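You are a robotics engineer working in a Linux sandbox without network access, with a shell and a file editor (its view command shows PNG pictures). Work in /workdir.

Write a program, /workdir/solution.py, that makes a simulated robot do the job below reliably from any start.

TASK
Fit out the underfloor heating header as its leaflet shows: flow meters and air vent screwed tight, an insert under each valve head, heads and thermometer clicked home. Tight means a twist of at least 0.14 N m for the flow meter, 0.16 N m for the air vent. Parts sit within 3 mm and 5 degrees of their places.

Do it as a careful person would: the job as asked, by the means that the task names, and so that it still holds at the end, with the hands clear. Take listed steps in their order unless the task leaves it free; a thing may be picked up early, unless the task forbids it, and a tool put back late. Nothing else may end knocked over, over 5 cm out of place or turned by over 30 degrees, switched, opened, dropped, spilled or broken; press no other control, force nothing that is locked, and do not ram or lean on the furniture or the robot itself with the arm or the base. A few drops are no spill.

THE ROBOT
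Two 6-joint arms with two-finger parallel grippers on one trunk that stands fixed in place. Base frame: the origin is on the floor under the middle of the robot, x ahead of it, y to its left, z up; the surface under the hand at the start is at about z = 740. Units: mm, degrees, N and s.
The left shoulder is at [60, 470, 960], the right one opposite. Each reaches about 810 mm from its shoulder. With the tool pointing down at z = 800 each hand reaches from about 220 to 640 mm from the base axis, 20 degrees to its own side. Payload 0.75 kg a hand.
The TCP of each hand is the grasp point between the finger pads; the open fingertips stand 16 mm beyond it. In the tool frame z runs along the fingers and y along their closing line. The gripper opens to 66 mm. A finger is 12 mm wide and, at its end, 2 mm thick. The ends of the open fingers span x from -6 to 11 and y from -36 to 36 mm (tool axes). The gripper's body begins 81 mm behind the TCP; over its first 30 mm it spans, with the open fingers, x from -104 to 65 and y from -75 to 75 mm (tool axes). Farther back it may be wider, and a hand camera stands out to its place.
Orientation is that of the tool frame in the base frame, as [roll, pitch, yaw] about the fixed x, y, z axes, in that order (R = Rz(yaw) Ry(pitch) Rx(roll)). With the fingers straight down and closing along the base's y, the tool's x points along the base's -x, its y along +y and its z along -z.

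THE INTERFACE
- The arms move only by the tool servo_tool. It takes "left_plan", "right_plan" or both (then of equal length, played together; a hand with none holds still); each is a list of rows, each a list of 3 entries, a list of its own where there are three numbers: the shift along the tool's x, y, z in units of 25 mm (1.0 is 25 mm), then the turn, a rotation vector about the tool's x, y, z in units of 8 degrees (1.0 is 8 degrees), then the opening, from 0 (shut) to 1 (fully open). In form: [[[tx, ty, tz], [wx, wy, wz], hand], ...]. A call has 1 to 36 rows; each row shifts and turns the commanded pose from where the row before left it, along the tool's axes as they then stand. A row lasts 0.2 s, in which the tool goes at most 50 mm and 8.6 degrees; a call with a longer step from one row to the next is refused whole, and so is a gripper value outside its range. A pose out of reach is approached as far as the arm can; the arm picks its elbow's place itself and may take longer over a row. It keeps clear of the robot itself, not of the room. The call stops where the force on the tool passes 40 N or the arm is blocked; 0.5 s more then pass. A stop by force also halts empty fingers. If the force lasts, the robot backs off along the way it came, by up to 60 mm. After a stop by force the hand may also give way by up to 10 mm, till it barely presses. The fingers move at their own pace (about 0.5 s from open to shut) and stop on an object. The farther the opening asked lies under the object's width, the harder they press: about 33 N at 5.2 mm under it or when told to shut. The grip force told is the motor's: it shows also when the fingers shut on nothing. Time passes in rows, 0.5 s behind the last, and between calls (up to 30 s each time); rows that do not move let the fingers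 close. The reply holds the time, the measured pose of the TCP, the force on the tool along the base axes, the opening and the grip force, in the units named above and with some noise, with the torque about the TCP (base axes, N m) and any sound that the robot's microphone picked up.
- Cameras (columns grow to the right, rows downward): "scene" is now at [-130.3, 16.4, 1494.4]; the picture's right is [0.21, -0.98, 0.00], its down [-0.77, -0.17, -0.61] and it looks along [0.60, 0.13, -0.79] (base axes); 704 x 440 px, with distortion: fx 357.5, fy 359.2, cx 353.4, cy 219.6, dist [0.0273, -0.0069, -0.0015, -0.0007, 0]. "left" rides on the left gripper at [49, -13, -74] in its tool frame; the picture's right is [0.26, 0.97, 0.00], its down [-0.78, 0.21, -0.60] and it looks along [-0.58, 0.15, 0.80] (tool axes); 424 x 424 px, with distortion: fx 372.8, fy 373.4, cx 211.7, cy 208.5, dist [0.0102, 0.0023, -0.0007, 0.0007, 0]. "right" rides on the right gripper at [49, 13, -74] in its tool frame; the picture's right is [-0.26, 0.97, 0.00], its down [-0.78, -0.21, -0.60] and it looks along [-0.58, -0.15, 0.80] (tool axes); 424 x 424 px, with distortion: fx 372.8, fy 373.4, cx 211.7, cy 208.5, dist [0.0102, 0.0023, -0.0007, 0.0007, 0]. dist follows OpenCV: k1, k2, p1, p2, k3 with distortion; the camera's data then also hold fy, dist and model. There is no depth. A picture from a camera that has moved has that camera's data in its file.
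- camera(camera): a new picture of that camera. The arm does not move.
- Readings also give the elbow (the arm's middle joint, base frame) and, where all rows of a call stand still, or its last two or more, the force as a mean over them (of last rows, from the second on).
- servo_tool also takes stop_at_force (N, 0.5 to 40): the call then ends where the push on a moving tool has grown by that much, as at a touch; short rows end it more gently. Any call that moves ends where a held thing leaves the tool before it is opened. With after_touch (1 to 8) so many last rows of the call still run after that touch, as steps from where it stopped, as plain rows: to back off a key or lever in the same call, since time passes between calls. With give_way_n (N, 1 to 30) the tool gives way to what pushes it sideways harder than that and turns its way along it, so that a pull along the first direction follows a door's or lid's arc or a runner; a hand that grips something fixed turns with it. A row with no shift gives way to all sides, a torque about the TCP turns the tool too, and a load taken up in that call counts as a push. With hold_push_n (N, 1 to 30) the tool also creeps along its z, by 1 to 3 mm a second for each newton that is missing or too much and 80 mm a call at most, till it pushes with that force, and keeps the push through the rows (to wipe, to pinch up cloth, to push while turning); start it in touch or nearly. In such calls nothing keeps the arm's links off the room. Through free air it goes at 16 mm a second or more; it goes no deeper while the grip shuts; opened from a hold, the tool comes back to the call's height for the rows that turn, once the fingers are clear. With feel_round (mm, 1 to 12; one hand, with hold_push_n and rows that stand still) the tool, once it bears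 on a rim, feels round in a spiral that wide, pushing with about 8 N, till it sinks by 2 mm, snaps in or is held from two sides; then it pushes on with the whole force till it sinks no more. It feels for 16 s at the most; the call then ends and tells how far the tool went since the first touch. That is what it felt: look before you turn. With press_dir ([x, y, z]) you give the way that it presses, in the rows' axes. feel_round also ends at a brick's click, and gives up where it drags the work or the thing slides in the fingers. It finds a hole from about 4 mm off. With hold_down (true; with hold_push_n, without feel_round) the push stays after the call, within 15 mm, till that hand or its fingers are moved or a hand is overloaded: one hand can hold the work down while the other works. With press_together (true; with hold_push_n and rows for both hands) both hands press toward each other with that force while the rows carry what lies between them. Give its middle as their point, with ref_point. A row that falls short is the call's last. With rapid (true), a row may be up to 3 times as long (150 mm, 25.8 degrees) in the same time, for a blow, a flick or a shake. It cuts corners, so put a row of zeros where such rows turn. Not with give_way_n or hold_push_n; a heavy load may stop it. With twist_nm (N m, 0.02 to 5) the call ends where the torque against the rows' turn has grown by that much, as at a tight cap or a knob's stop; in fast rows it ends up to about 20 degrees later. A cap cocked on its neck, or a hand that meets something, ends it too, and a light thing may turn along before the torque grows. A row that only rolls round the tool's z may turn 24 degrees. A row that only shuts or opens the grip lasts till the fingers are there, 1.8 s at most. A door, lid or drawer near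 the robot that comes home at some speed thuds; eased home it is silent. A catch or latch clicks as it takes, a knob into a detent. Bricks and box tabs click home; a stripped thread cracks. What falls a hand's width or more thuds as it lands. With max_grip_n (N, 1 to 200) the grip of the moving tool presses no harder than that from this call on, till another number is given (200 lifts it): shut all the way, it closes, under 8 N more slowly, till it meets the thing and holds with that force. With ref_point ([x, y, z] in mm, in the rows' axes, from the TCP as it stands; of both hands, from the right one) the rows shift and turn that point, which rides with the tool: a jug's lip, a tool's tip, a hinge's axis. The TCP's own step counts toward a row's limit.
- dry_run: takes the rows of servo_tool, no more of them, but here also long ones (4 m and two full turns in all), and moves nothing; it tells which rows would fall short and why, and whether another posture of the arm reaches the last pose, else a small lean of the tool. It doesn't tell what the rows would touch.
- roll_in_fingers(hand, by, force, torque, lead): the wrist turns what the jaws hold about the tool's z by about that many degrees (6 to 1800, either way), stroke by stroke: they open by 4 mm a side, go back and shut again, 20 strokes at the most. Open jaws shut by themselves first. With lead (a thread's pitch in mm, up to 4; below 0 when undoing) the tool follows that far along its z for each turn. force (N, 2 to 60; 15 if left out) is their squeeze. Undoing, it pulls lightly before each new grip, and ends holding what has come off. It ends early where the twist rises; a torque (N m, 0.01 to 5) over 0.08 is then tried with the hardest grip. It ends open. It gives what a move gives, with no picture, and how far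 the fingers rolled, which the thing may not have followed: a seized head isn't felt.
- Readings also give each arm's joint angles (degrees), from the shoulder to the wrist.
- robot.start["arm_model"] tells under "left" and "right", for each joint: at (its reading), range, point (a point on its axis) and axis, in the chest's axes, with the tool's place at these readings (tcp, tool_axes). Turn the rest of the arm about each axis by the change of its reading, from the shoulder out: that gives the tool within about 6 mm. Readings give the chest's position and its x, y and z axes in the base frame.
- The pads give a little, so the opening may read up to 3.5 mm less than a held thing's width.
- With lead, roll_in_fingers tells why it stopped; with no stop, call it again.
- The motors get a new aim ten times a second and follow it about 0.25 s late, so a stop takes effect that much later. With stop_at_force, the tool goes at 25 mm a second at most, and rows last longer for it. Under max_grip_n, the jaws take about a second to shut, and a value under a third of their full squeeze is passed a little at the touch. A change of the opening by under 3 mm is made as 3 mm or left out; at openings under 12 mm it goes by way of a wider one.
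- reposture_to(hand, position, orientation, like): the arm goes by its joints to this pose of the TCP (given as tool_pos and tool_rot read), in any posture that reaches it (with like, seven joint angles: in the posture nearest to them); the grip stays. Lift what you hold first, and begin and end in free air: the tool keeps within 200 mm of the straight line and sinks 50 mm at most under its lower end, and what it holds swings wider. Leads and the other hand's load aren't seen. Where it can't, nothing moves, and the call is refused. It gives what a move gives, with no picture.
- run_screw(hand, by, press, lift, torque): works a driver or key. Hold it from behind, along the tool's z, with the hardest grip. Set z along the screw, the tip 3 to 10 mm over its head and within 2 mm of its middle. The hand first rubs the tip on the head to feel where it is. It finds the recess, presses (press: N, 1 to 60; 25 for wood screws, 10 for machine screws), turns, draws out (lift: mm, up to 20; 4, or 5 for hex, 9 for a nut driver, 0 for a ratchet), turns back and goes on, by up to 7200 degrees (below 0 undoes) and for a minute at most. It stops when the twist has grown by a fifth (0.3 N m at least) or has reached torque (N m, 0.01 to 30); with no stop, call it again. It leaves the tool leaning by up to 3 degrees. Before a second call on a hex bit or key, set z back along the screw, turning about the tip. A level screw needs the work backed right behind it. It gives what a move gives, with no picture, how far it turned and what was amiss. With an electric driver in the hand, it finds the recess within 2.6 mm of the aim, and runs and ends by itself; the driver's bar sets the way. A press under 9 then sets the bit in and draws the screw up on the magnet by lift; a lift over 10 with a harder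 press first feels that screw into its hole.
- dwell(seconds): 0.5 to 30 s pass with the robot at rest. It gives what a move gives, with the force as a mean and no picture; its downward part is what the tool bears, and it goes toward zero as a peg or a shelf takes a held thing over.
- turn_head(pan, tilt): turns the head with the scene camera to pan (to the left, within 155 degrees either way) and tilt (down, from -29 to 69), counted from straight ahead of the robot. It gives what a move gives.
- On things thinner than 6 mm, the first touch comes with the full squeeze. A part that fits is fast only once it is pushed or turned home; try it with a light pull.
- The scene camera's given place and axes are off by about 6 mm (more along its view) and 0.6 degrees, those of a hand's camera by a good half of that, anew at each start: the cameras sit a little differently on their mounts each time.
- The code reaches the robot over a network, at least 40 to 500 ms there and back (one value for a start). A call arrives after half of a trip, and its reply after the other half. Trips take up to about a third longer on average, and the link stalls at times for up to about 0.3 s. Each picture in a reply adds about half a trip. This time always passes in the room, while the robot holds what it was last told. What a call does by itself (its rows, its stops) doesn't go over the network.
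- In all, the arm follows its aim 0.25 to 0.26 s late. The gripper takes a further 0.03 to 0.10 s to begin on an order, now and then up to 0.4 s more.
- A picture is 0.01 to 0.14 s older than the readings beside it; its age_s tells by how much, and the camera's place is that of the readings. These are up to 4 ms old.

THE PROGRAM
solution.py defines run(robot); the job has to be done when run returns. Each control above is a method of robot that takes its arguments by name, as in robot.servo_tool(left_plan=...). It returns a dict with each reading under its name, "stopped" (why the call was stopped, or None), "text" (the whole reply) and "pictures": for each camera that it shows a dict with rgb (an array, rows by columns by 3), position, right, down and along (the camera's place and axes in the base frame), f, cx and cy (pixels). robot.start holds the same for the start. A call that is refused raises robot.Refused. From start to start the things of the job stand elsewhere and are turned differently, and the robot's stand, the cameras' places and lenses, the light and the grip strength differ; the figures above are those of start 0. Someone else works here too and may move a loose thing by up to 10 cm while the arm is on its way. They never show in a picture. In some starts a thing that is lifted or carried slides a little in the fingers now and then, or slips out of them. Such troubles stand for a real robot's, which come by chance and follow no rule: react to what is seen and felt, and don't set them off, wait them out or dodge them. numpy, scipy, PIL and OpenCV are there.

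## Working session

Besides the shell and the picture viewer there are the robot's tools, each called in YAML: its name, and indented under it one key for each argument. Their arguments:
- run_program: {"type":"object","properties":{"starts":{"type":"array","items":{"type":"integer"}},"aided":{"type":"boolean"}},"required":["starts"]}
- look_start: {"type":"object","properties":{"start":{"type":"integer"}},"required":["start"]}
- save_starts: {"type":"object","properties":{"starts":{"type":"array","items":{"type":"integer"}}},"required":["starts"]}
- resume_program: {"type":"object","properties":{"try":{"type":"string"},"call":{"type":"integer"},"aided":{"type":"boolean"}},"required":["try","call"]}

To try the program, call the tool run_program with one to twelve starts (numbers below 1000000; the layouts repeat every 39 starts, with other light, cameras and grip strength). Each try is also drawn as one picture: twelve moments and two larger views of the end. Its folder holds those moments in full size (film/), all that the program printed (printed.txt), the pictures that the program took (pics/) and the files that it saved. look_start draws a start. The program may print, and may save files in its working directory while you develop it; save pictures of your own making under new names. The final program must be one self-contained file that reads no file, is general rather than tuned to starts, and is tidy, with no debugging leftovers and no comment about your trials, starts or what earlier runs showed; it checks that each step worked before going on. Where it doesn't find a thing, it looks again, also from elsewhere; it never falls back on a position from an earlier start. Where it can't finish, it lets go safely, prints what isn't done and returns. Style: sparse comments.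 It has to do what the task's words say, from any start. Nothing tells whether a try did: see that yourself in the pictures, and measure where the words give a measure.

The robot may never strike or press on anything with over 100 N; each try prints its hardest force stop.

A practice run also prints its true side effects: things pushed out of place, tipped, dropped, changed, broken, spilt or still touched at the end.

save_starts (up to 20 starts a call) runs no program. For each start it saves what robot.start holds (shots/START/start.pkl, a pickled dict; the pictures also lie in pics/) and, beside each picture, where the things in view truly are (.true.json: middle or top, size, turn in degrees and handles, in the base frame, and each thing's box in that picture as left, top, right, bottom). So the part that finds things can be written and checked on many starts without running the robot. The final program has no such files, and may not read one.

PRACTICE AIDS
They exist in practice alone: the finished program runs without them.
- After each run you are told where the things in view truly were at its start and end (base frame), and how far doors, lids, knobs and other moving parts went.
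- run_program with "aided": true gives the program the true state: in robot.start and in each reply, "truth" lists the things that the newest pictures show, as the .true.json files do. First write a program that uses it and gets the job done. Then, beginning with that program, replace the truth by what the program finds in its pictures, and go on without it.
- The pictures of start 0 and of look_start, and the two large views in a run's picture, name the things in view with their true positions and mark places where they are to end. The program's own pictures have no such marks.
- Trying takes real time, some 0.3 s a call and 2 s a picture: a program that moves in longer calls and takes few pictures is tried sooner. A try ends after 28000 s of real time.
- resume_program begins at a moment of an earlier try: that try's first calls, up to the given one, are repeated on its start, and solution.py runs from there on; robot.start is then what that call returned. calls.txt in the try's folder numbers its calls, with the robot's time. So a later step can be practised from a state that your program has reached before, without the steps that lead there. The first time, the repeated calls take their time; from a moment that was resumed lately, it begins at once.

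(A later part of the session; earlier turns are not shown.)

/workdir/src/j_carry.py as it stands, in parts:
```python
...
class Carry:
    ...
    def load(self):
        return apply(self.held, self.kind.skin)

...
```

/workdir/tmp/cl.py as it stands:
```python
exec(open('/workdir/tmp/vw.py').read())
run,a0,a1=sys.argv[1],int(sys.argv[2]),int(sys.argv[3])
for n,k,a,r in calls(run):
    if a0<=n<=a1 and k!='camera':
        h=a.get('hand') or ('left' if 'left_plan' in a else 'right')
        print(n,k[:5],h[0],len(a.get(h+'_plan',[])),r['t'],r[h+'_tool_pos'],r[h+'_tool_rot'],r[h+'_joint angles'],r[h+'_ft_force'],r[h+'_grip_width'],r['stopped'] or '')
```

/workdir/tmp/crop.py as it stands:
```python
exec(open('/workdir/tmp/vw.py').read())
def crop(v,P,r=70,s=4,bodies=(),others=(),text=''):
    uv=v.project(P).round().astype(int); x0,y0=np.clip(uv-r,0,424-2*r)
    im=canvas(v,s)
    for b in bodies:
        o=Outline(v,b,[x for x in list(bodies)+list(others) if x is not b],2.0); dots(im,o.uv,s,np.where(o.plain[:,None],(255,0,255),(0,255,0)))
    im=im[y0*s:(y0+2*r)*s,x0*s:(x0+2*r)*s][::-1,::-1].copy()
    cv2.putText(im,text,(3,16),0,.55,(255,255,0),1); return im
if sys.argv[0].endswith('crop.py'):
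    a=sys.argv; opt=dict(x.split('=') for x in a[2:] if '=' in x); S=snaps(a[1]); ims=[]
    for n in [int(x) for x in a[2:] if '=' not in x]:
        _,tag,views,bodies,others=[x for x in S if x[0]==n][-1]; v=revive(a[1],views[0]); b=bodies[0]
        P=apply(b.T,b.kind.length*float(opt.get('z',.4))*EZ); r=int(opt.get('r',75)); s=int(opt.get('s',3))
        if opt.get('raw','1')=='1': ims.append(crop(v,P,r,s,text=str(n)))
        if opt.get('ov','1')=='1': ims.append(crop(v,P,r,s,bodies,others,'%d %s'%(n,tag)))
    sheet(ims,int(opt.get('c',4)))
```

```bash
cd /workdir && export OMP_NUM_THREADS=1 OPENBLAS_NUM_THREADS=1; python3 tmp/cl.py 024_start2 102 128 | cut -c1-190
```

```text
102 servo l 31 247.2 [307.2, 399.3, 1020.5] [177.1, 2.1, 176.8] [18.6, -19.6, 0.0, 117.8, -3.4, 80.6, 15.9] [11.8, -4.2, 2.9] 38.5 
103 servo r 32 254.3 [593.1, -91.0, 867.2] [177.0, 44.7, -100.5] [24.8, 54.9, 0.0, 49.5, 45.3, 58.1, -74.8] [-21.0, -11.6, 2.5] 65.9 
104 servo r 1 255.8 [594.1, -90.1, 867.9] [177.5, 45.1, -100.3] [24.8, 54.9, 0.0, 49.5, 45.6, 57.6, -75.2] [-0.6, -2.0, 1.6] 35.6 
106 servo r 12 259.4 [599.4, -57.1, 841.3] [178.4, 45.3, -99.7] [27.6, 62.9, 0.0, 39.0, 43.8, 57.0, -71.1] [-25.7, -14.7, 2.9] 35.6 
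107 servo r 1 260.6 [599.9, -57.1, 841.1] [178.7, 45.2, -99.6] [27.6, 62.9, 0.0, 39.0, 43.7, 56.8, -71.2] [1.6, -0.4, 3.7] 24.5 
108 servo r 18 263.0 [599.4, -57.9, 837.2] [-179.7, 44.4, -132.1] [34.8, 50.4, 0.0, 64.3, 22.8, 23.3, -30.6] [-9.0, -3.4, -3.7] 24.5 stopped in row 9 (right hand): the force on the tool pass
109 servo r 1 264.5 [599.2, -57.4, 837.4] [-179.9, 44.6, -131.7] [34.7, 50.5, 0.0, 64.2, 24.4, 23.4, -32.4] [3.6, 3.6, -0.5] 36.4 
110 servo r 23 269.7 [601.5, -53.8, 857.5] [179.0, 46.7, -98.6] [27.5, 62.8, 0.0, 36.7, 44.5, 58.6, -71.0] [-28.7, -14.2, 1.5] 36.4 
111 servo r 1 271.0 [600.8, -53.5, 857.3] [178.8, 46.6, -98.6] [27.5, 62.7, 0.0, 36.9, 44.5, 58.6, -71.0] [-8.3, -4.0, 2.6] 24.5 
112 servo r 18 273.1 [600.8, -53.4, 854.8] [-179.9, 46.5, -122.8] [32.6, 50.6, 0.0, 61.2, 37.3, 29.7, -51.1] [-11.0, -3.2, -2.6] 24.5 stopped in row 8 (right hand): the force on the tool pas
113 servo r 1 274.9 [600.7, -53.2, 855.0] [-180.0, 46.6, -122.7] [32.5, 50.7, 0.0, 61.2, 37.8, 29.8, -51.7] [-2.7, -0.7, 0.8] 36.4 
114 servo r 24 280.5 [601.6, -54.0, 860.0] [179.6, 46.5, -98.3] [27.6, 62.1, 0.0, 37.6, 44.1, 58.1, -71.0] [-29.1, -13.3, 1.9] 36.4 
115 servo r 1 281.7 [600.4, -53.9, 859.6] [179.4, 46.2, -98.2] [27.6, 62.2, 0.0, 37.2, 43.9, 58.5, -70.8] [-6.2, -4.4, 3.0] 23.8 
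116 servo r 18 286.1 [608.1, -63.5, 858.9] [-176.3, 46.2, 178.4] [46.3, 60.9, 0.0, 40.0, -44.1, 56.1, 67.3] [-19.7, -19.9, 10.4] 23.0 
117 servo r 1 286.9 [605.7, -64.6, 843.3] [-175.3, 45.1, 178.9] [46.3, 62.3, 0.0, 39.7, -43.7, 56.4, 67.4] [-1.3, -0.9, 3.6] 36.0 
118 servo r 18 291.1 [599.6, -60.1, 839.8] [178.0, 44.9, -99.9] [27.3, 62.9, 0.0, 39.1, 43.7, 57.5, -71.1] [-27.9, -12.6, 2.6] 36.0 
120 servo r 2 292.8 [601.7, -60.0, 838.5] [179.0, 45.3, -99.6] [27.3, 62.8, 0.0, 39.7, 44.1, 56.3, -71.9] [12.5, 5.9, 1.8] 36.0 
121 servo r 1 294.0 [599.5, -58.1, 838.6] [178.7, 45.4, -99.5] [27.5, 62.8, 0.0, 39.8, 44.3, 56.4, -72.1] [10.4, 4.2, 3.7] 24.5 
122 servo r 18 296.2 [598.1, -57.6, 836.0] [179.6, 44.6, -125.5] [33.0, 51.5, 0.0, 62.5, 34.2, 27.9, -46.8] [-8.2, -1.9, -0.5] 24.5 stopped in row 8 (right hand): the force on the tool passe
123 servo r 1 297.4 [598.0, -57.3, 836.2] [179.4, 44.7, -125.4] [32.9, 51.5, 0.0, 62.5, 35.0, 28.0, -47.6] [4.2, 2.5, -0.4] 35.6 
124 servo r 24 302.9 [602.0, -54.4, 856.9] [179.4, 46.3, -98.7] [27.6, 62.5, 0.0, 37.3, 44.0, 58.0, -70.7] [-28.9, -13.3, 1.8] 35.6 
125 servo r 1 304.1 [601.0, -54.0, 856.6] [179.1, 46.2, -98.5] [27.6, 62.8, 0.0, 36.7, 44.0, 58.7, -70.7] [-29.9, -13.5, 0.3] 24.5 
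126 servo r 18 306.6 [602.0, -56.6, 852.2] [-179.3, 45.8, -134.5] [35.4, 49.0, 0.0, 64.7, 17.7, 21.9, -23.6] [-1.9, -0.6, -0.7] 24.5 stopped in row 10 (right hand): the force on the tool pas
127 servo r 1 307.6 [601.8, -56.3, 852.3] [-179.4, 45.8, -134.5] [35.4, 49.0, 0.0, 64.7, 18.0, 21.9, -23.8] [0.0, -0.4, 0.1] 35.6 
128 servo r 23 312.9 [601.8, -53.7, 858.2] [179.7, 46.5, -98.7] [27.7, 62.1, 0.0, 37.9, 44.1, 57.5, -70.9] [-28.0, -13.8, 0.9] 35.6 
```

```bash
cd /workdir && export OMP_NUM_THREADS=1 OPENBLAS_NUM_THREADS=1; python3 tmp/cl.py 024_start2 86 97 | cut -c1-170; awk '$1>=760 && $1<=805' runs/024_start1/log.txt | grep -v nudged | grep -v 'header' | cut -c1-120; awk '$1>=838 && $1<=918' runs/024_start1/log.txt | grep -v nudged | grep -v 'header' | cut -c1-120
```

```text
86 servo l 26 220.0 [586.4, -57.3, 897.4] [172.1, 59.0, 113.5] [41.5, 58.1, 0.0, 45.1, 37.2, 22.8, -48.0] [-9.6, 7.4, 3.1] 24.5 
88 servo l 8 222.5 [585.4, -60.8, 882.3] [171.7, 59.2, 113.2] [41.8, 59.8, 0.0, 44.8, 39.3, 21.2, -50.2] [4.6, -2.1, 4.3] 24.5 
90 servo l 8 225.0 [583.7, -56.3, 853.2] [172.4, 57.8, 114.0] [41.7, 61.5, 0.0, 46.4, 41.5, 19.7, -52.9] [-0.6, -0.5, 4.3] 24.5 
92 servo l 12 228.4 [589.1, -60.2, 853.3] [170.7, 58.9, 112.2] [41.6, 63.3, 0.0, 43.3, 42.0, 19.8, -53.9] [-19.1, 13.6, 6.9] 24.5 
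93 servo l 4 229.8 [585.1, -58.3, 846.1] [171.3, 58.5, 112.6] [41.6, 62.9, 0.0, 45.5, 45.1, 19.0, -57.1] [23.1, -16.0, -11.6] 24.5 
95 servo l 8 232.3 [586.1, -58.8, 841.0] [171.2, 58.3, 112.3] [41.6, 63.8, 0.0, 44.4, 44.4, 19.4, -56.6] [-9.4, 9.2, 7.4] 24.5 
96 servo l 6 233.8 [586.1, -58.6, 841.1] [171.4, 58.0, 112.5] [41.6, 63.8, 0.0, 44.2, 43.6, 19.7, -55.7] [-1.5, 3.3, -1.8] 24.5 stopped in row 5 (left hand): the force on
97 servo l 2 234.8 [585.8, -58.7, 841.3] [171.3, 58.1, 112.3] [41.6, 63.8, 0.0, 44.3, 43.9, 19.7, -56.1] [14.3, -8.4, -10.6] 24.5 
760      F 2.50 off [0.2 0.6 -4.7] [0.0 -0.2 0.4] bias [-0.2 0.4 0.0] [-0.3 -0.3 6.2] 20.10
761     in hand 0.52 slid [-0.3 0.0 0.1 -0.1 -0.2 -0.0] slant 49.49 w 20.10
761    set [-0.3 0.5 -4.7 -0.0 0.0 -0.3]
762      F 2.50 off [0.3 0.7 -4.8] [0.0 -0.2 0.3] bias [-0.2 0.3 0.0] [-0.9 -0.2 8.8] 20.10
763      F 5.00 off [0.3 0.6 -5.5] [-0.0 -0.0 0.0] bias [-0.2 0.2 0.0] [2.1 2.3 9.2] 20.10
764      F 5.00 off [0.3 0.6 -5.5] [-0.0 -0.0 0.0] bias [-0.2 0.2 0.0] [-1.4 -0.8 10.2] 20.10
765      F 7.50 off [-0.5 -0.1 -7.2] [0.2 -0.2 -0.2] bias [-0.2 0.2 0.0] [-2.0 -2.6 9.8] 20.10
766      F 7.50 off [-0.5 -0.2 -7.4] [0.2 -0.2 -0.1] bias [-0.2 0.2 0.0] [-2.9 -4.3 14.0] 20.10
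767      F 10.00 off [-0.2 -0.0 -7.6] [0.0 -0.1 -0.1] bias [-0.2 0.2 0.0] [-1.7 -4.7 14.3] 20.10
771    stands 0.43 [-0.1 -0.0 10.3] tilt 0.58 spin 167.90
771 @ placed t 1737.20 cpu 118.64
771   press right slant 44.00
774    stands 0.44 [-0.0 -0.0 10.3] tilt 0.58 spin 167.92
779      F 0.00 off [-0.8 0.9 12.6] [-0.2 -0.1 0.3] bias [-0.3 0.4 0.0] [0.9 1.5 3.5] 10.30
780      F 0.00 off [-0.7 1.0 11.2] [-0.3 0.1 0.1] bias [-0.1 0.2 0.0] [1.7 1.9 5.7] 10.30
781      F 0.00 off [-0.7 1.0 11.0] [-0.4 0.2 0.0] bias [0.0 -0.0 0.0] [3.4 4.4 5.5] 10.30
782      F 2.50 off [-0.8 1.0 10.8] [-0.2 0.5 -0.0] bias [0.1 -0.3 0.0] [-2.7 -6.2 7.8] 10.30
783      F 5.00 off [-0.9 1.1 10.8] [-0.1 0.5 -0.1] bias [0.3 -0.6 0.0] [-4.8 -3.6 10.0] 10.30
784      F 7.50 off [-0.2 1.3 10.2] [-0.4 0.3 -0.3] bias [0.5 -0.9 0.0] [2.8 5.7 11.3] 10.30
785      F 10.00 off [-0.9 0.5 9.6] [-0.4 0.2 0.2] bias [0.5 -1.2 0.0] [0.4 3.5 14.6] 10.30
786      F 12.50 off [-1.5 0.5 8.7] [-0.4 0.1 0.0] bias [0.7 -1.3 0.0] [3.3 7.4 17.0] 10.30
787      F 12.50 off [0.5 1.5 6.9] [-0.3 -0.1 0.2] bias [1.2 -1.3 0.0] [-10.8 -10.9 14.4] 10.30
788      F 12.50 off [-0.2 0.2 3.2] [-0.5 0.3 0.1] bias [1.2 -1.8 0.0] [6.6 11.1 16.0] 10.30
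789      F 12.50 off [-0.5 0.4 2.4] [-0.5 0.4 -0.0] bias [1.2 -1.8 0.0] [-1.1 -0.1 15.7] 10.30
790      F 12.50 off [-0.7 0.4 2.3] [-0.5 0.3 -0.1] bias [1.2 -1.8 0.0] [-4.0 -3.6 16.3] 10.30
791      F 15.00 off [-0.8 0.5 2.1] [-0.5 0.3 -0.2] bias [1.3 -1.8 0.0] [5.9 9.6 17.2] 10.30
792      F 17.50 off [-0.7 0.2 1.7] [-0.5 0.3 -0.2] bias [1.4 -1.8 0.0] [0.0 1.4 19.6] 10.30
793      F 20.00 off [-0.7 0.1 1.5] [-0.5 0.1 -0.2] bias [1.5 -1.8 0.0] [-2.9 -2.7 21.8] 10.30
794      F 22.50 off [-0.7 0.1 1.3] [-0.7 0.0 -0.0] bias [1.6 -1.8 0.0] [-1.0 0.4 23.2] 10.30
795      F 25.00 off [-0.9 -0.1 1.2] [-0.6 -0.0 0.5] bias [1.8 -1.8 0.0] [-7.2 -9.3 23.8] 10.30
796      F 27.50 off [-0.8 0.2 1.0] [-0.4 -0.2 0.4] bias [1.9 -1.8 0.0] [-9.8 -11.2 25.7] 10.60
797      F 32.50 off [-0.7 0.2 0.7] [-0.5 -0.2 0.5] bias [2.1 -1.8 0.0] [0.4 3.0 31.0] 10.60
798      F 35.00 off [-0.7 0.3 0.6] [-0.7 -0.3 0.8] bias [2.2 -1.8 0.0] [1.3 4.0 32.2] 10.60
804    stands 0.40 [-0.1 -0.0 0.5] tilt 2.90 spin 167.91
804 == valve insert 1
804 @ begin t 1784.40 cpu 119.62
804  pick left [441.8 306.3 764.3] slant 50 cost 2.74 1.70 open 14.00 True False
838      F 5.00 off [-0.1 0.1 -5.6] [-0.1 0.3 0.3] bias [-0.2 0.4 0.0] [-3.9 7.0 11.3] 20.10
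839      F 7.50 off [-0.1 0.0 -5.6] [-0.2 0.1 0.4] bias [-0.2 0.4 0.0] [0.4 0.4 11.6] 20.10
840      F 10.00 off [-0.1 0.2 -7.7] [0.2 0.0 -0.0] bias [-0.2 0.4 0.0] [0.7 0.0 14.3] 20.10
841      F 10.00 off [0.0 0.1 -8.2] [0.3 0.1 0.0] bias [-0.2 0.4 0.0] [-1.0 -0.7 16.6] 20.10
845    stands 0.57 [-0.1 -0.1 9.9] tilt 0.28 spin -136.32
845 @ placed t 1855.90 cpu 124.41
845   press left slant 50.00
848    stands 0.50 [-0.2 -0.2 10.2] tilt 0.12 spin -136.36
853      F 0.00 off [-0.4 2.2 11.8] [-0.5 -0.2 0.0] bias [0.0 -0.2 0.0] [-9.5 15.4 3.9] 10.30
854      F 0.00 off [1.6 -1.7 11.5] [0.1 0.3 0.1] bias [0.0 -1.1 0.0] [-5.4 7.9 5.1] 10.30
855      F 2.50 off [0.3 -0.2 11.1] [0.2 0.2 -0.1] bias [-0.5 -0.5 0.0] [11.2 -14.1 -5.2] 10.30
856      F 5.00 off [-0.6 0.4 10.7] [0.1 0.0 -0.2] bias [-0.5 -0.5 0.0] [1.6 -1.4 -2.0] 10.30
857      F 7.50 off [-1.2 -0.0 10.7] [0.1 -0.2 -0.2] bias [-0.5 -0.5 0.0] [-1.8 3.2 0.9] 10.30
858      F 10.00 off [-0.6 0.2 11.1] [0.7 -0.6 -0.6] bias [-0.1 -0.5 0.0] [-9.5 11.7 2.6] 10.30
859      F 12.50 off [0.7 1.0 11.6] [0.7 -0.4 -0.7] bias [-0.1 -0.5 0.0] [0.5 -3.5 3.3] 10.30
860      F 15.00 off [0.5 1.3 11.1] [0.4 -0.3 -0.4] bias [-0.2 -0.7 0.0] [3.4 -4.5 6.0] 10.30
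861      F 17.50 off [1.1 2.3 10.8] [0.1 -0.1 -0.5] bias [-0.2 -1.1 0.0] [-5.1 7.8 8.8] 10.30
862      F 20.00 off [-0.2 0.1 7.5] [-0.6 -0.3 -0.2] bias [-0.5 -2.0 0.0] [-8.0 12.1 22.7] 10.30
863      F 20.00 off [-1.4 -2.9 4.3] [-0.2 -0.0 0.1] bias [-0.5 -2.0 0.0] [5.2 -7.4 22.7] 10.30
864      F 20.00 off [-1.3 -2.6 3.6] [-0.1 0.1 0.4] bias [-0.0 -0.8 0.0] [6.5 -11.6 22.8] 10.30
865      F 20.00 off [-1.4 -2.7 2.8] [-0.1 0.2 0.6] bias [0.4 0.2 0.0] [7.5 -12.9 22.2] 10.30
866      F 20.00 off [-1.4 -2.6 2.8] [-0.1 0.2 0.5] bias [0.8 1.3 0.0] [3.1 -8.9 21.9] 10.30
867      F 22.50 off [-1.9 -1.6 2.4] [0.4 -0.4 0.5] bias [1.3 2.3 0.0] [8.2 -13.8 10.7] 9.90
868      F 25.00 off [-1.9 -1.0 2.6] [0.5 -0.4 0.4] bias [2.0 2.9 0.0] [6.0 -11.4 14.6] 9.90
869      F 27.50 off [-1.8 -0.9 2.5] [0.7 -0.4 0.5] bias [2.7 3.1 0.0] [0.6 -6.7 16.5] 9.90
875    stands 0.52 [-0.2 0.1 2.1] tilt 4.08 spin -136.34
875   press left slant 32.00
878    stands 0.43 [-0.2 0.2 1.9] tilt 3.24 spin -136.48
883      F 0.00 off [-1.2 3.7 7.3] [-0.1 -0.4 -0.2] bias [-0.5 1.4 0.0] [18.0 -19.5 -3.6] 9.90
884      F 0.00 off [-2.3 0.8 4.2] [-0.3 -0.2 -0.2] bias [-0.2 -0.2 0.0] [-10.7 13.2 2.3] 9.90
885      F 0.00 off [-1.5 -0.4 2.2] [-0.3 -0.2 -0.0] bias [0.7 -0.4 0.0] [-14.6 13.9 3.9] 9.90
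886      F 0.00 off [0.1 -1.5 2.4] [-0.2 -0.0 -0.1] bias [1.2 -0.4 0.0] [-15.1 14.7 4.1] 9.90
887      F 2.50 off [0.5 -2.0 2.3] [0.2 0.0 -0.2] bias [1.2 0.1 0.0] [13.8 -16.5 -0.8] 9.90
888      F 5.00 off [0.0 -1.0 2.3] [0.1 -0.1 0.0] bias [1.1 0.9 0.0] [13.7 -16.3 0.8] 9.90
889      F 7.50 off [-1.2 0.6 2.0] [-0.0 -0.1 0.1] bias [1.1 1.2 0.0] [14.4 -16.8 2.2] 9.90
890      F 10.00 off [-1.4 1.0 1.8] [-0.0 -0.1 0.0] bias [1.5 1.1 0.0] [-7.6 7.0 13.0] 9.90
891      F 12.50 off [-1.2 1.2 1.5] [-0.2 -0.4 0.0] bias [1.9 0.9 0.0] [-10.4 10.2 13.7] 9.90
892      F 15.00 off [-0.8 1.4 1.4] [-0.2 -0.5 -0.2] bias [2.3 0.5 0.0] [-15.2 14.5 18.5] 9.90
893      F 17.50 off [-0.0 1.3 0.6] [-0.2 -0.5 -0.4] bias [2.4 0.1 0.0] [-7.3 6.9 23.1] 9.90
894      F 20.00 off [0.1 1.2 0.4] [-0.2 -0.6 -0.2] bias [2.4 -0.3 0.0] [-10.5 10.4 22.4] 9.90
895      F 22.50 off [0.2 1.2 0.3] [-0.3 -0.4 -0.2] bias [2.4 -0.7 0.0] [-3.8 6.0 25.2] 9.90
901    stands 0.36 [-0.0 0.1 0.8] tilt 2.25 spin -136.60
901   press left slant 32.00
904    stands 0.49 [-0.0 0.1 0.2] tilt 1.91 spin -136.68
909      F 0.00 off [0.7 -0.3 1.3] [0.2 0.1 -0.0] bias [-0.0 -0.4 0.0] [-1.7 3.0 2.8] 9.90
910      F 0.00 off [0.0 -1.4 0.6] [0.4 0.2 0.0] bias [-0.1 -0.4 0.0] [-3.4 3.8 4.1] 9.90
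911      F 2.50 off [0.2 -1.7 0.6] [0.5 0.1 -0.2] bias [-0.1 0.1 0.0] [-11.9 9.0 5.0] 9.90
912      F 5.00 off [-0.3 -1.1 0.6] [0.1 0.1 -0.2] bias [-0.1 0.7 0.0] [-0.5 0.2 -2.9] 9.90
918    stands 0.45 [-0.1 0.2 0.4] tilt 2.05 spin -136.75
918 == valve insert 0
918 @ begin t 1965.40 cpu 127.03
918  pick left [629.3 202.7 764.2] slant 50 cost 3.23 1.68 open 14.00 True False
```

```bash
cd /workdir && export OMP_NUM_THREADS=1 OPENBLAS_NUM_THREADS=1; cat > tmp/tt.py <<'EOF'
import sys,pickle
run,name=sys.argv[1],sys.argv[2]; last={}
for n,k,a,r in pickle.load(open('/workdir/runs/%s/log.pkl'%run,'rb')):
    for t in r.get('truth') or []:
        if name in t['name'] and t['centre'][2]>815 and t['centre'][2]<852:
            key=round(t['centre'][1]/27); v=(t['centre'],t['tilt'],t['foot_top_z'],t['yaw'])
            if last.get(key)!=v: print(n,*v); last[key]=v
EOF
python3 tmp/tt.py 024_start1 insert; python3 tmp/tt.py 024_start2 insert;  python3 tmp/crop.py 024_start1 771 804 875 901 918 986 r=50 s=6 c=3 z=0.6 ov=1 raw=0
```

```text
746 [405.0, -7.0, 817.0] 0 [799.0, 835.0] 76.0
754 [514.0, -54.0, 846.0] 1 [828.0, 864.0] 64.0
755 [515.0, -55.0, 845.0] 1 [827.0, 863.0] 64.0
756 [516.0, -54.0, 845.0] 1 [827.0, 863.0] 63.0
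757 [514.0, -57.0, 839.0] 1 [821.0, 858.0] 63.0
758 [515.0, -55.0, 837.0] 1 [819.0, 856.0] 63.0
759 [515.0, -54.0, 836.0] 1 [818.0, 854.0] 63.0
760 [515.0, -54.0, 835.0] 1 [817.0, 854.0] 63.0
762 [515.0, -54.0, 835.0] 1 [817.0, 853.0] 63.0
763 [515.0, -54.0, 835.0] 1 [816.0, 853.0] 63.0
765 [514.0, -55.0, 833.0] 0 [815.0, 851.0] 63.0
767 [515.0, -55.0, 833.0] 1 [814.0, 851.0] 63.0
782 [514.0, -55.0, 832.0] 0 [814.0, 850.0] 63.0
783 [514.0, -55.0, 832.0] 1 [814.0, 851.0] 63.0
784 [515.0, -55.0, 832.0] 1 [814.0, 850.0] 64.0
785 [514.0, -56.0, 831.0] 2 [813.0, 850.0] 63.0
786 [514.0, -56.0, 831.0] 3 [812.0, 849.0] 63.0
787 [515.0, -55.0, 829.0] 2 [810.0, 847.0] 63.0
788 [515.0, -56.0, 825.0] 4 [806.0, 844.0] 63.0
789 [514.0, -56.0, 824.0] 5 [805.0, 843.0] 64.0
791 [514.0, -55.0, 824.0] 5 [805.0, 843.0] 64.0
792 [514.0, -55.0, 824.0] 5 [804.0, 843.0] 64.0
795 [514.0, -55.0, 823.0] 5 [804.0, 843.0] 64.0
796 [514.0, -55.0, 823.0] 5 [804.0, 842.0] 64.0
819 [441.0, 313.0, 818.0] 1 [800.0, 837.0] 67.0
828 [514.0, 1.0, 848.0] 1 [829.0, 866.0] 106.0
829 [514.0, 0.0, 847.0] 1 [828.0, 865.0] 106.0
830 [515.0, 0.0, 844.0] 0 [826.0, 862.0] 106.0
831 [515.0, 0.0, 841.0] 0 [823.0, 859.0] 106.0
832 [515.0, -1.0, 838.0] 0 [820.0, 856.0] 106.0
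835 [514.0, 0.0, 835.0] 0 [817.0, 853.0] 106.0
839 [514.0, 0.0, 835.0] 1 [817.0, 853.0] 106.0
840 [515.0, 0.0, 833.0] 1 [815.0, 851.0] 106.0
841 [515.0, 0.0, 832.0] 1 [814.0, 851.0] 106.0
842 [515.0, 0.0, 832.0] 1 [814.0, 850.0] 106.0
862 [514.0, 0.0, 829.0] 5 [810.0, 848.0] 106.0
863 [514.0, 0.0, 826.0] 6 [807.0, 845.0] 106.0
864 [514.0, 0.0, 825.0] 6 [806.0, 844.0] 105.0
865 [514.0, 0.0, 824.0] 6 [805.0, 844.0] 105.0
866 [514.0, 0.0, 824.0] 5 [805.0, 844.0] 105.0
867 [514.0, 0.0, 824.0] 5 [805.0, 843.0] 105.0
891 [514.0, 1.0, 824.0] 5 [805.0, 843.0] 105.0
892 [514.0, 1.0, 824.0] 5 [804.0, 843.0] 105.0
893 [515.0, 0.0, 823.0] 3 [804.0, 842.0] 105.0
894 [515.0, 0.0, 823.0] 3 [804.0, 841.0] 105.0
930 [628.0, 207.0, 820.0] 1 [801.0, 838.0] -136.0
937 [514.0, 55.0, 851.0] 1 [833.0, 869.0] 155.0
938 [514.0, 55.0, 851.0] 1 [832.0, 869.0] 155.0
939 [514.0, 54.0, 846.0] 1 [828.0, 864.0] 155.0
940 [514.0, 55.0, 841.0] 2 [823.0, 860.0] 155.0
941 [516.0, 56.0, 838.0] 1 [820.0, 857.0] 155.0
942 [516.0, 55.0, 838.0] 1 [819.0, 856.0] 155.0
943 [516.0, 54.0, 838.0] 3 [819.0, 856.0] 155.0
944 [515.0, 54.0, 836.0] 3 [817.0, 855.0] 155.0
946 [515.0, 54.0, 835.0] 3 [816.0, 854.0] 155.0
947 [515.0, 54.0, 835.0] 4 [816.0, 854.0] 155.0
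948 [516.0, 53.0, 835.0] 6 [815.0, 854.0] 155.0
949 [515.0, 53.0, 834.0] 7 [814.0, 854.0] 156.0
950 [516.0, 53.0, 834.0] 7 [814.0, 854.0] 156.0
967 [515.0, 55.0, 833.0] 1 [815.0, 851.0] 156.0
969 [515.0, 55.0, 833.0] 1 [814.0, 851.0] 156.0
971 [515.0, 56.0, 832.0] 3 [813.0, 851.0] 156.0
972 [515.0, 57.0, 830.0] 9 [810.0, 850.0] 156.0
973 [515.0, 56.0, 830.0] 7 [810.0, 849.0] 156.0
974 [515.0, 55.0, 829.0] 2 [810.0, 847.0] 156.0
975 [515.0, 55.0, 828.0] 4 [809.0, 847.0] 156.0
977 [515.0, 56.0, 823.0] 5 [804.0, 843.0] 156.0
978 [515.0, 55.0, 823.0] 3 [804.0, 841.0] 156.0
979 [515.0, 55.0, 822.0] 2 [804.0, 841.0] 156.0
694 [392.0, 275.0, 818.0] 2 [800.0, 836.0] -95.0
702 [514.0, -55.0, 845.0] 1 [827.0, 863.0] -45.0
703 [515.0, -54.0, 843.0] 1 [825.0, 861.0] -45.0
704 [518.0, -55.0, 843.0] 1 [825.0, 861.0] -45.0
705 [515.0, -54.0, 838.0] 1 [820.0, 856.0] -45.0
706 [516.0, -55.0, 838.0] 2 [819.0, 856.0] -46.0
707 [516.0, -55.0, 837.0] 3 [819.0, 856.0] -46.0
708 [516.0, -55.0, 835.0] 3 [816.0, 854.0] -46.0
712 [515.0, -54.0, 833.0] 1 [814.0, 851.0] -46.0
729 [515.0, -54.0, 832.0] 1 [814.0, 851.0] -46.0
731 [515.0, -54.0, 832.0] 1 [814.0, 850.0] -46.0
732 [515.0, -54.0, 831.0] 3 [813.0, 850.0] -46.0
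733 [514.0, -53.0, 829.0] 9 [809.0, 849.0] -45.0
734 [515.0, -54.0, 828.0] 7 [809.0, 848.0] -45.0
735 [515.0, -54.0, 825.0] 5 [806.0, 844.0] -46.0
736 [515.0, -54.0, 823.0] 5 [804.0, 842.0] -46.0
737 [515.0, -55.0, 822.0] 3 [804.0, 841.0] -46.0
738 [515.0, -55.0, 822.0] 0 [804.0, 840.0] -46.0
759 [415.0, 99.0, 818.0] 1 [800.0, 836.0] 152.0
768 [514.0, -1.0, 846.0] 1 [828.0, 864.0] -139.0
769 [515.0, 0.0, 845.0] 0 [826.0, 863.0] -139.0
770 [516.0, 1.0, 844.0] 0 [826.0, 862.0] -138.0
771 [516.0, 1.0, 841.0] 0 [823.0, 859.0] -138.0
772 [515.0, 1.0, 838.0] 0 [820.0, 856.0] -138.0
773 [515.0, 0.0, 838.0] 0 [819.0, 856.0] -138.0
774 [515.0, 0.0, 836.0] 1 [818.0, 855.0] -139.0
777 [515.0, -1.0, 835.0] 1 [817.0, 853.0] -139.0
778 [515.0, -1.0, 835.0] 1 [816.0, 853.0] -139.0
779 [515.0, 0.0, 832.0] 1 [814.0, 851.0] -139.0
781 [515.0, 0.0, 832.0] 0 [814.0, 850.0] -139.0
796 [514.0, 0.0, 832.0] 0 [814.0, 850.0] -139.0
799 [514.0, 1.0, 832.0] 1 [813.0, 850.0] -139.0
801 [515.0, 0.0, 822.0] 2 [804.0, 841.0] -139.0
802 [515.0, 0.0, 822.0] 0 [804.0, 840.0] -139.0
821 [755.0, 269.0, 818.0] 2 [800.0, 837.0] -171.0
847 [360.0, 111.0, 816.0] 0 [798.0, 834.0] 103.0
848 [360.0, 111.0, 816.0] 0 [798.0, 835.0] 103.0
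849 [468.0, 106.0, 851.0] 25 [828.0, 874.0] 179.0
856 [515.0, 54.0, 850.0] 1 [832.0, 868.0] -166.0
857 [515.0, 56.0, 847.0] 0 [829.0, 865.0] -166.0
858 [515.0, 56.0, 842.0] 1 [824.0, 860.0] -167.0
859 [515.0, 56.0, 838.0] 1 [820.0, 856.0] -166.0
860 [515.0, 56.0, 838.0] 2 [819.0, 856.0] -166.0
862 [516.0, 55.0, 837.0] 3 [818.0, 856.0] -166.0
863 [514.0, 56.0, 835.0] 2 [817.0, 854.0] -166.0
867 [513.0, 56.0, 835.0] 6 [815.0, 854.0] -166.0
868 [513.0, 56.0, 834.0] 8 [814.0, 854.0] -166.0
869 [513.0, 56.0, 834.0] 9 [814.0, 854.0] -166.0
871 [513.0, 56.0, 834.0] 8 [814.0, 854.0] -166.0
886 [513.0, 55.0, 834.0] 7 [814.0, 853.0] -166.0
887 [513.0, 55.0, 834.0] 7 [814.0, 853.0] -167.0
888 [513.0, 55.0, 833.0] 6 [814.0, 853.0] -167.0
889 [513.0, 55.0, 833.0] 7 [813.0, 852.0] -166.0
890 [513.0, 55.0, 832.0] 8 [813.0, 852.0] -166.0
891 [513.0, 55.0, 831.0] 8 [811.0, 851.0] -166.0
895 [513.0, 55.0, 830.0] 9 [810.0, 850.0] -166.0
896 [513.0, 55.0, 830.0] 10 [810.0, 850.0] -166.0
899 [513.0, 55.0, 830.0] 9 [810.0, 850.0] -166.0
900 [513.0, 55.0, 830.0] 9 [809.0, 850.0] -167.0
901 [513.0, 55.0, 829.0] 9 [809.0, 850.0] -167.0
918 [513.0, 55.0, 829.0] 8 [810.0, 849.0] -167.0
919 [513.0, 55.0, 829.0] 7 [810.0, 849.0] -167.0
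922 [514.0, 55.0, 829.0] 7 [809.0, 849.0] -167.0
923 [513.0, 55.0, 829.0] 8 [809.0, 849.0] -167.0
924 [514.0, 55.0, 828.0] 8 [808.0, 848.0] -167.0
925 [514.0, 55.0, 827.0] 7 [807.0, 847.0] -167.0
928 [514.0, 55.0, 826.0] 6 [807.0, 846.0] -167.0
929 [514.0, 55.0, 825.0] 6 [806.0, 845.0] -167.0
930 [514.0, 55.0, 823.0] 5 [804.0, 842.0] -167.0
```

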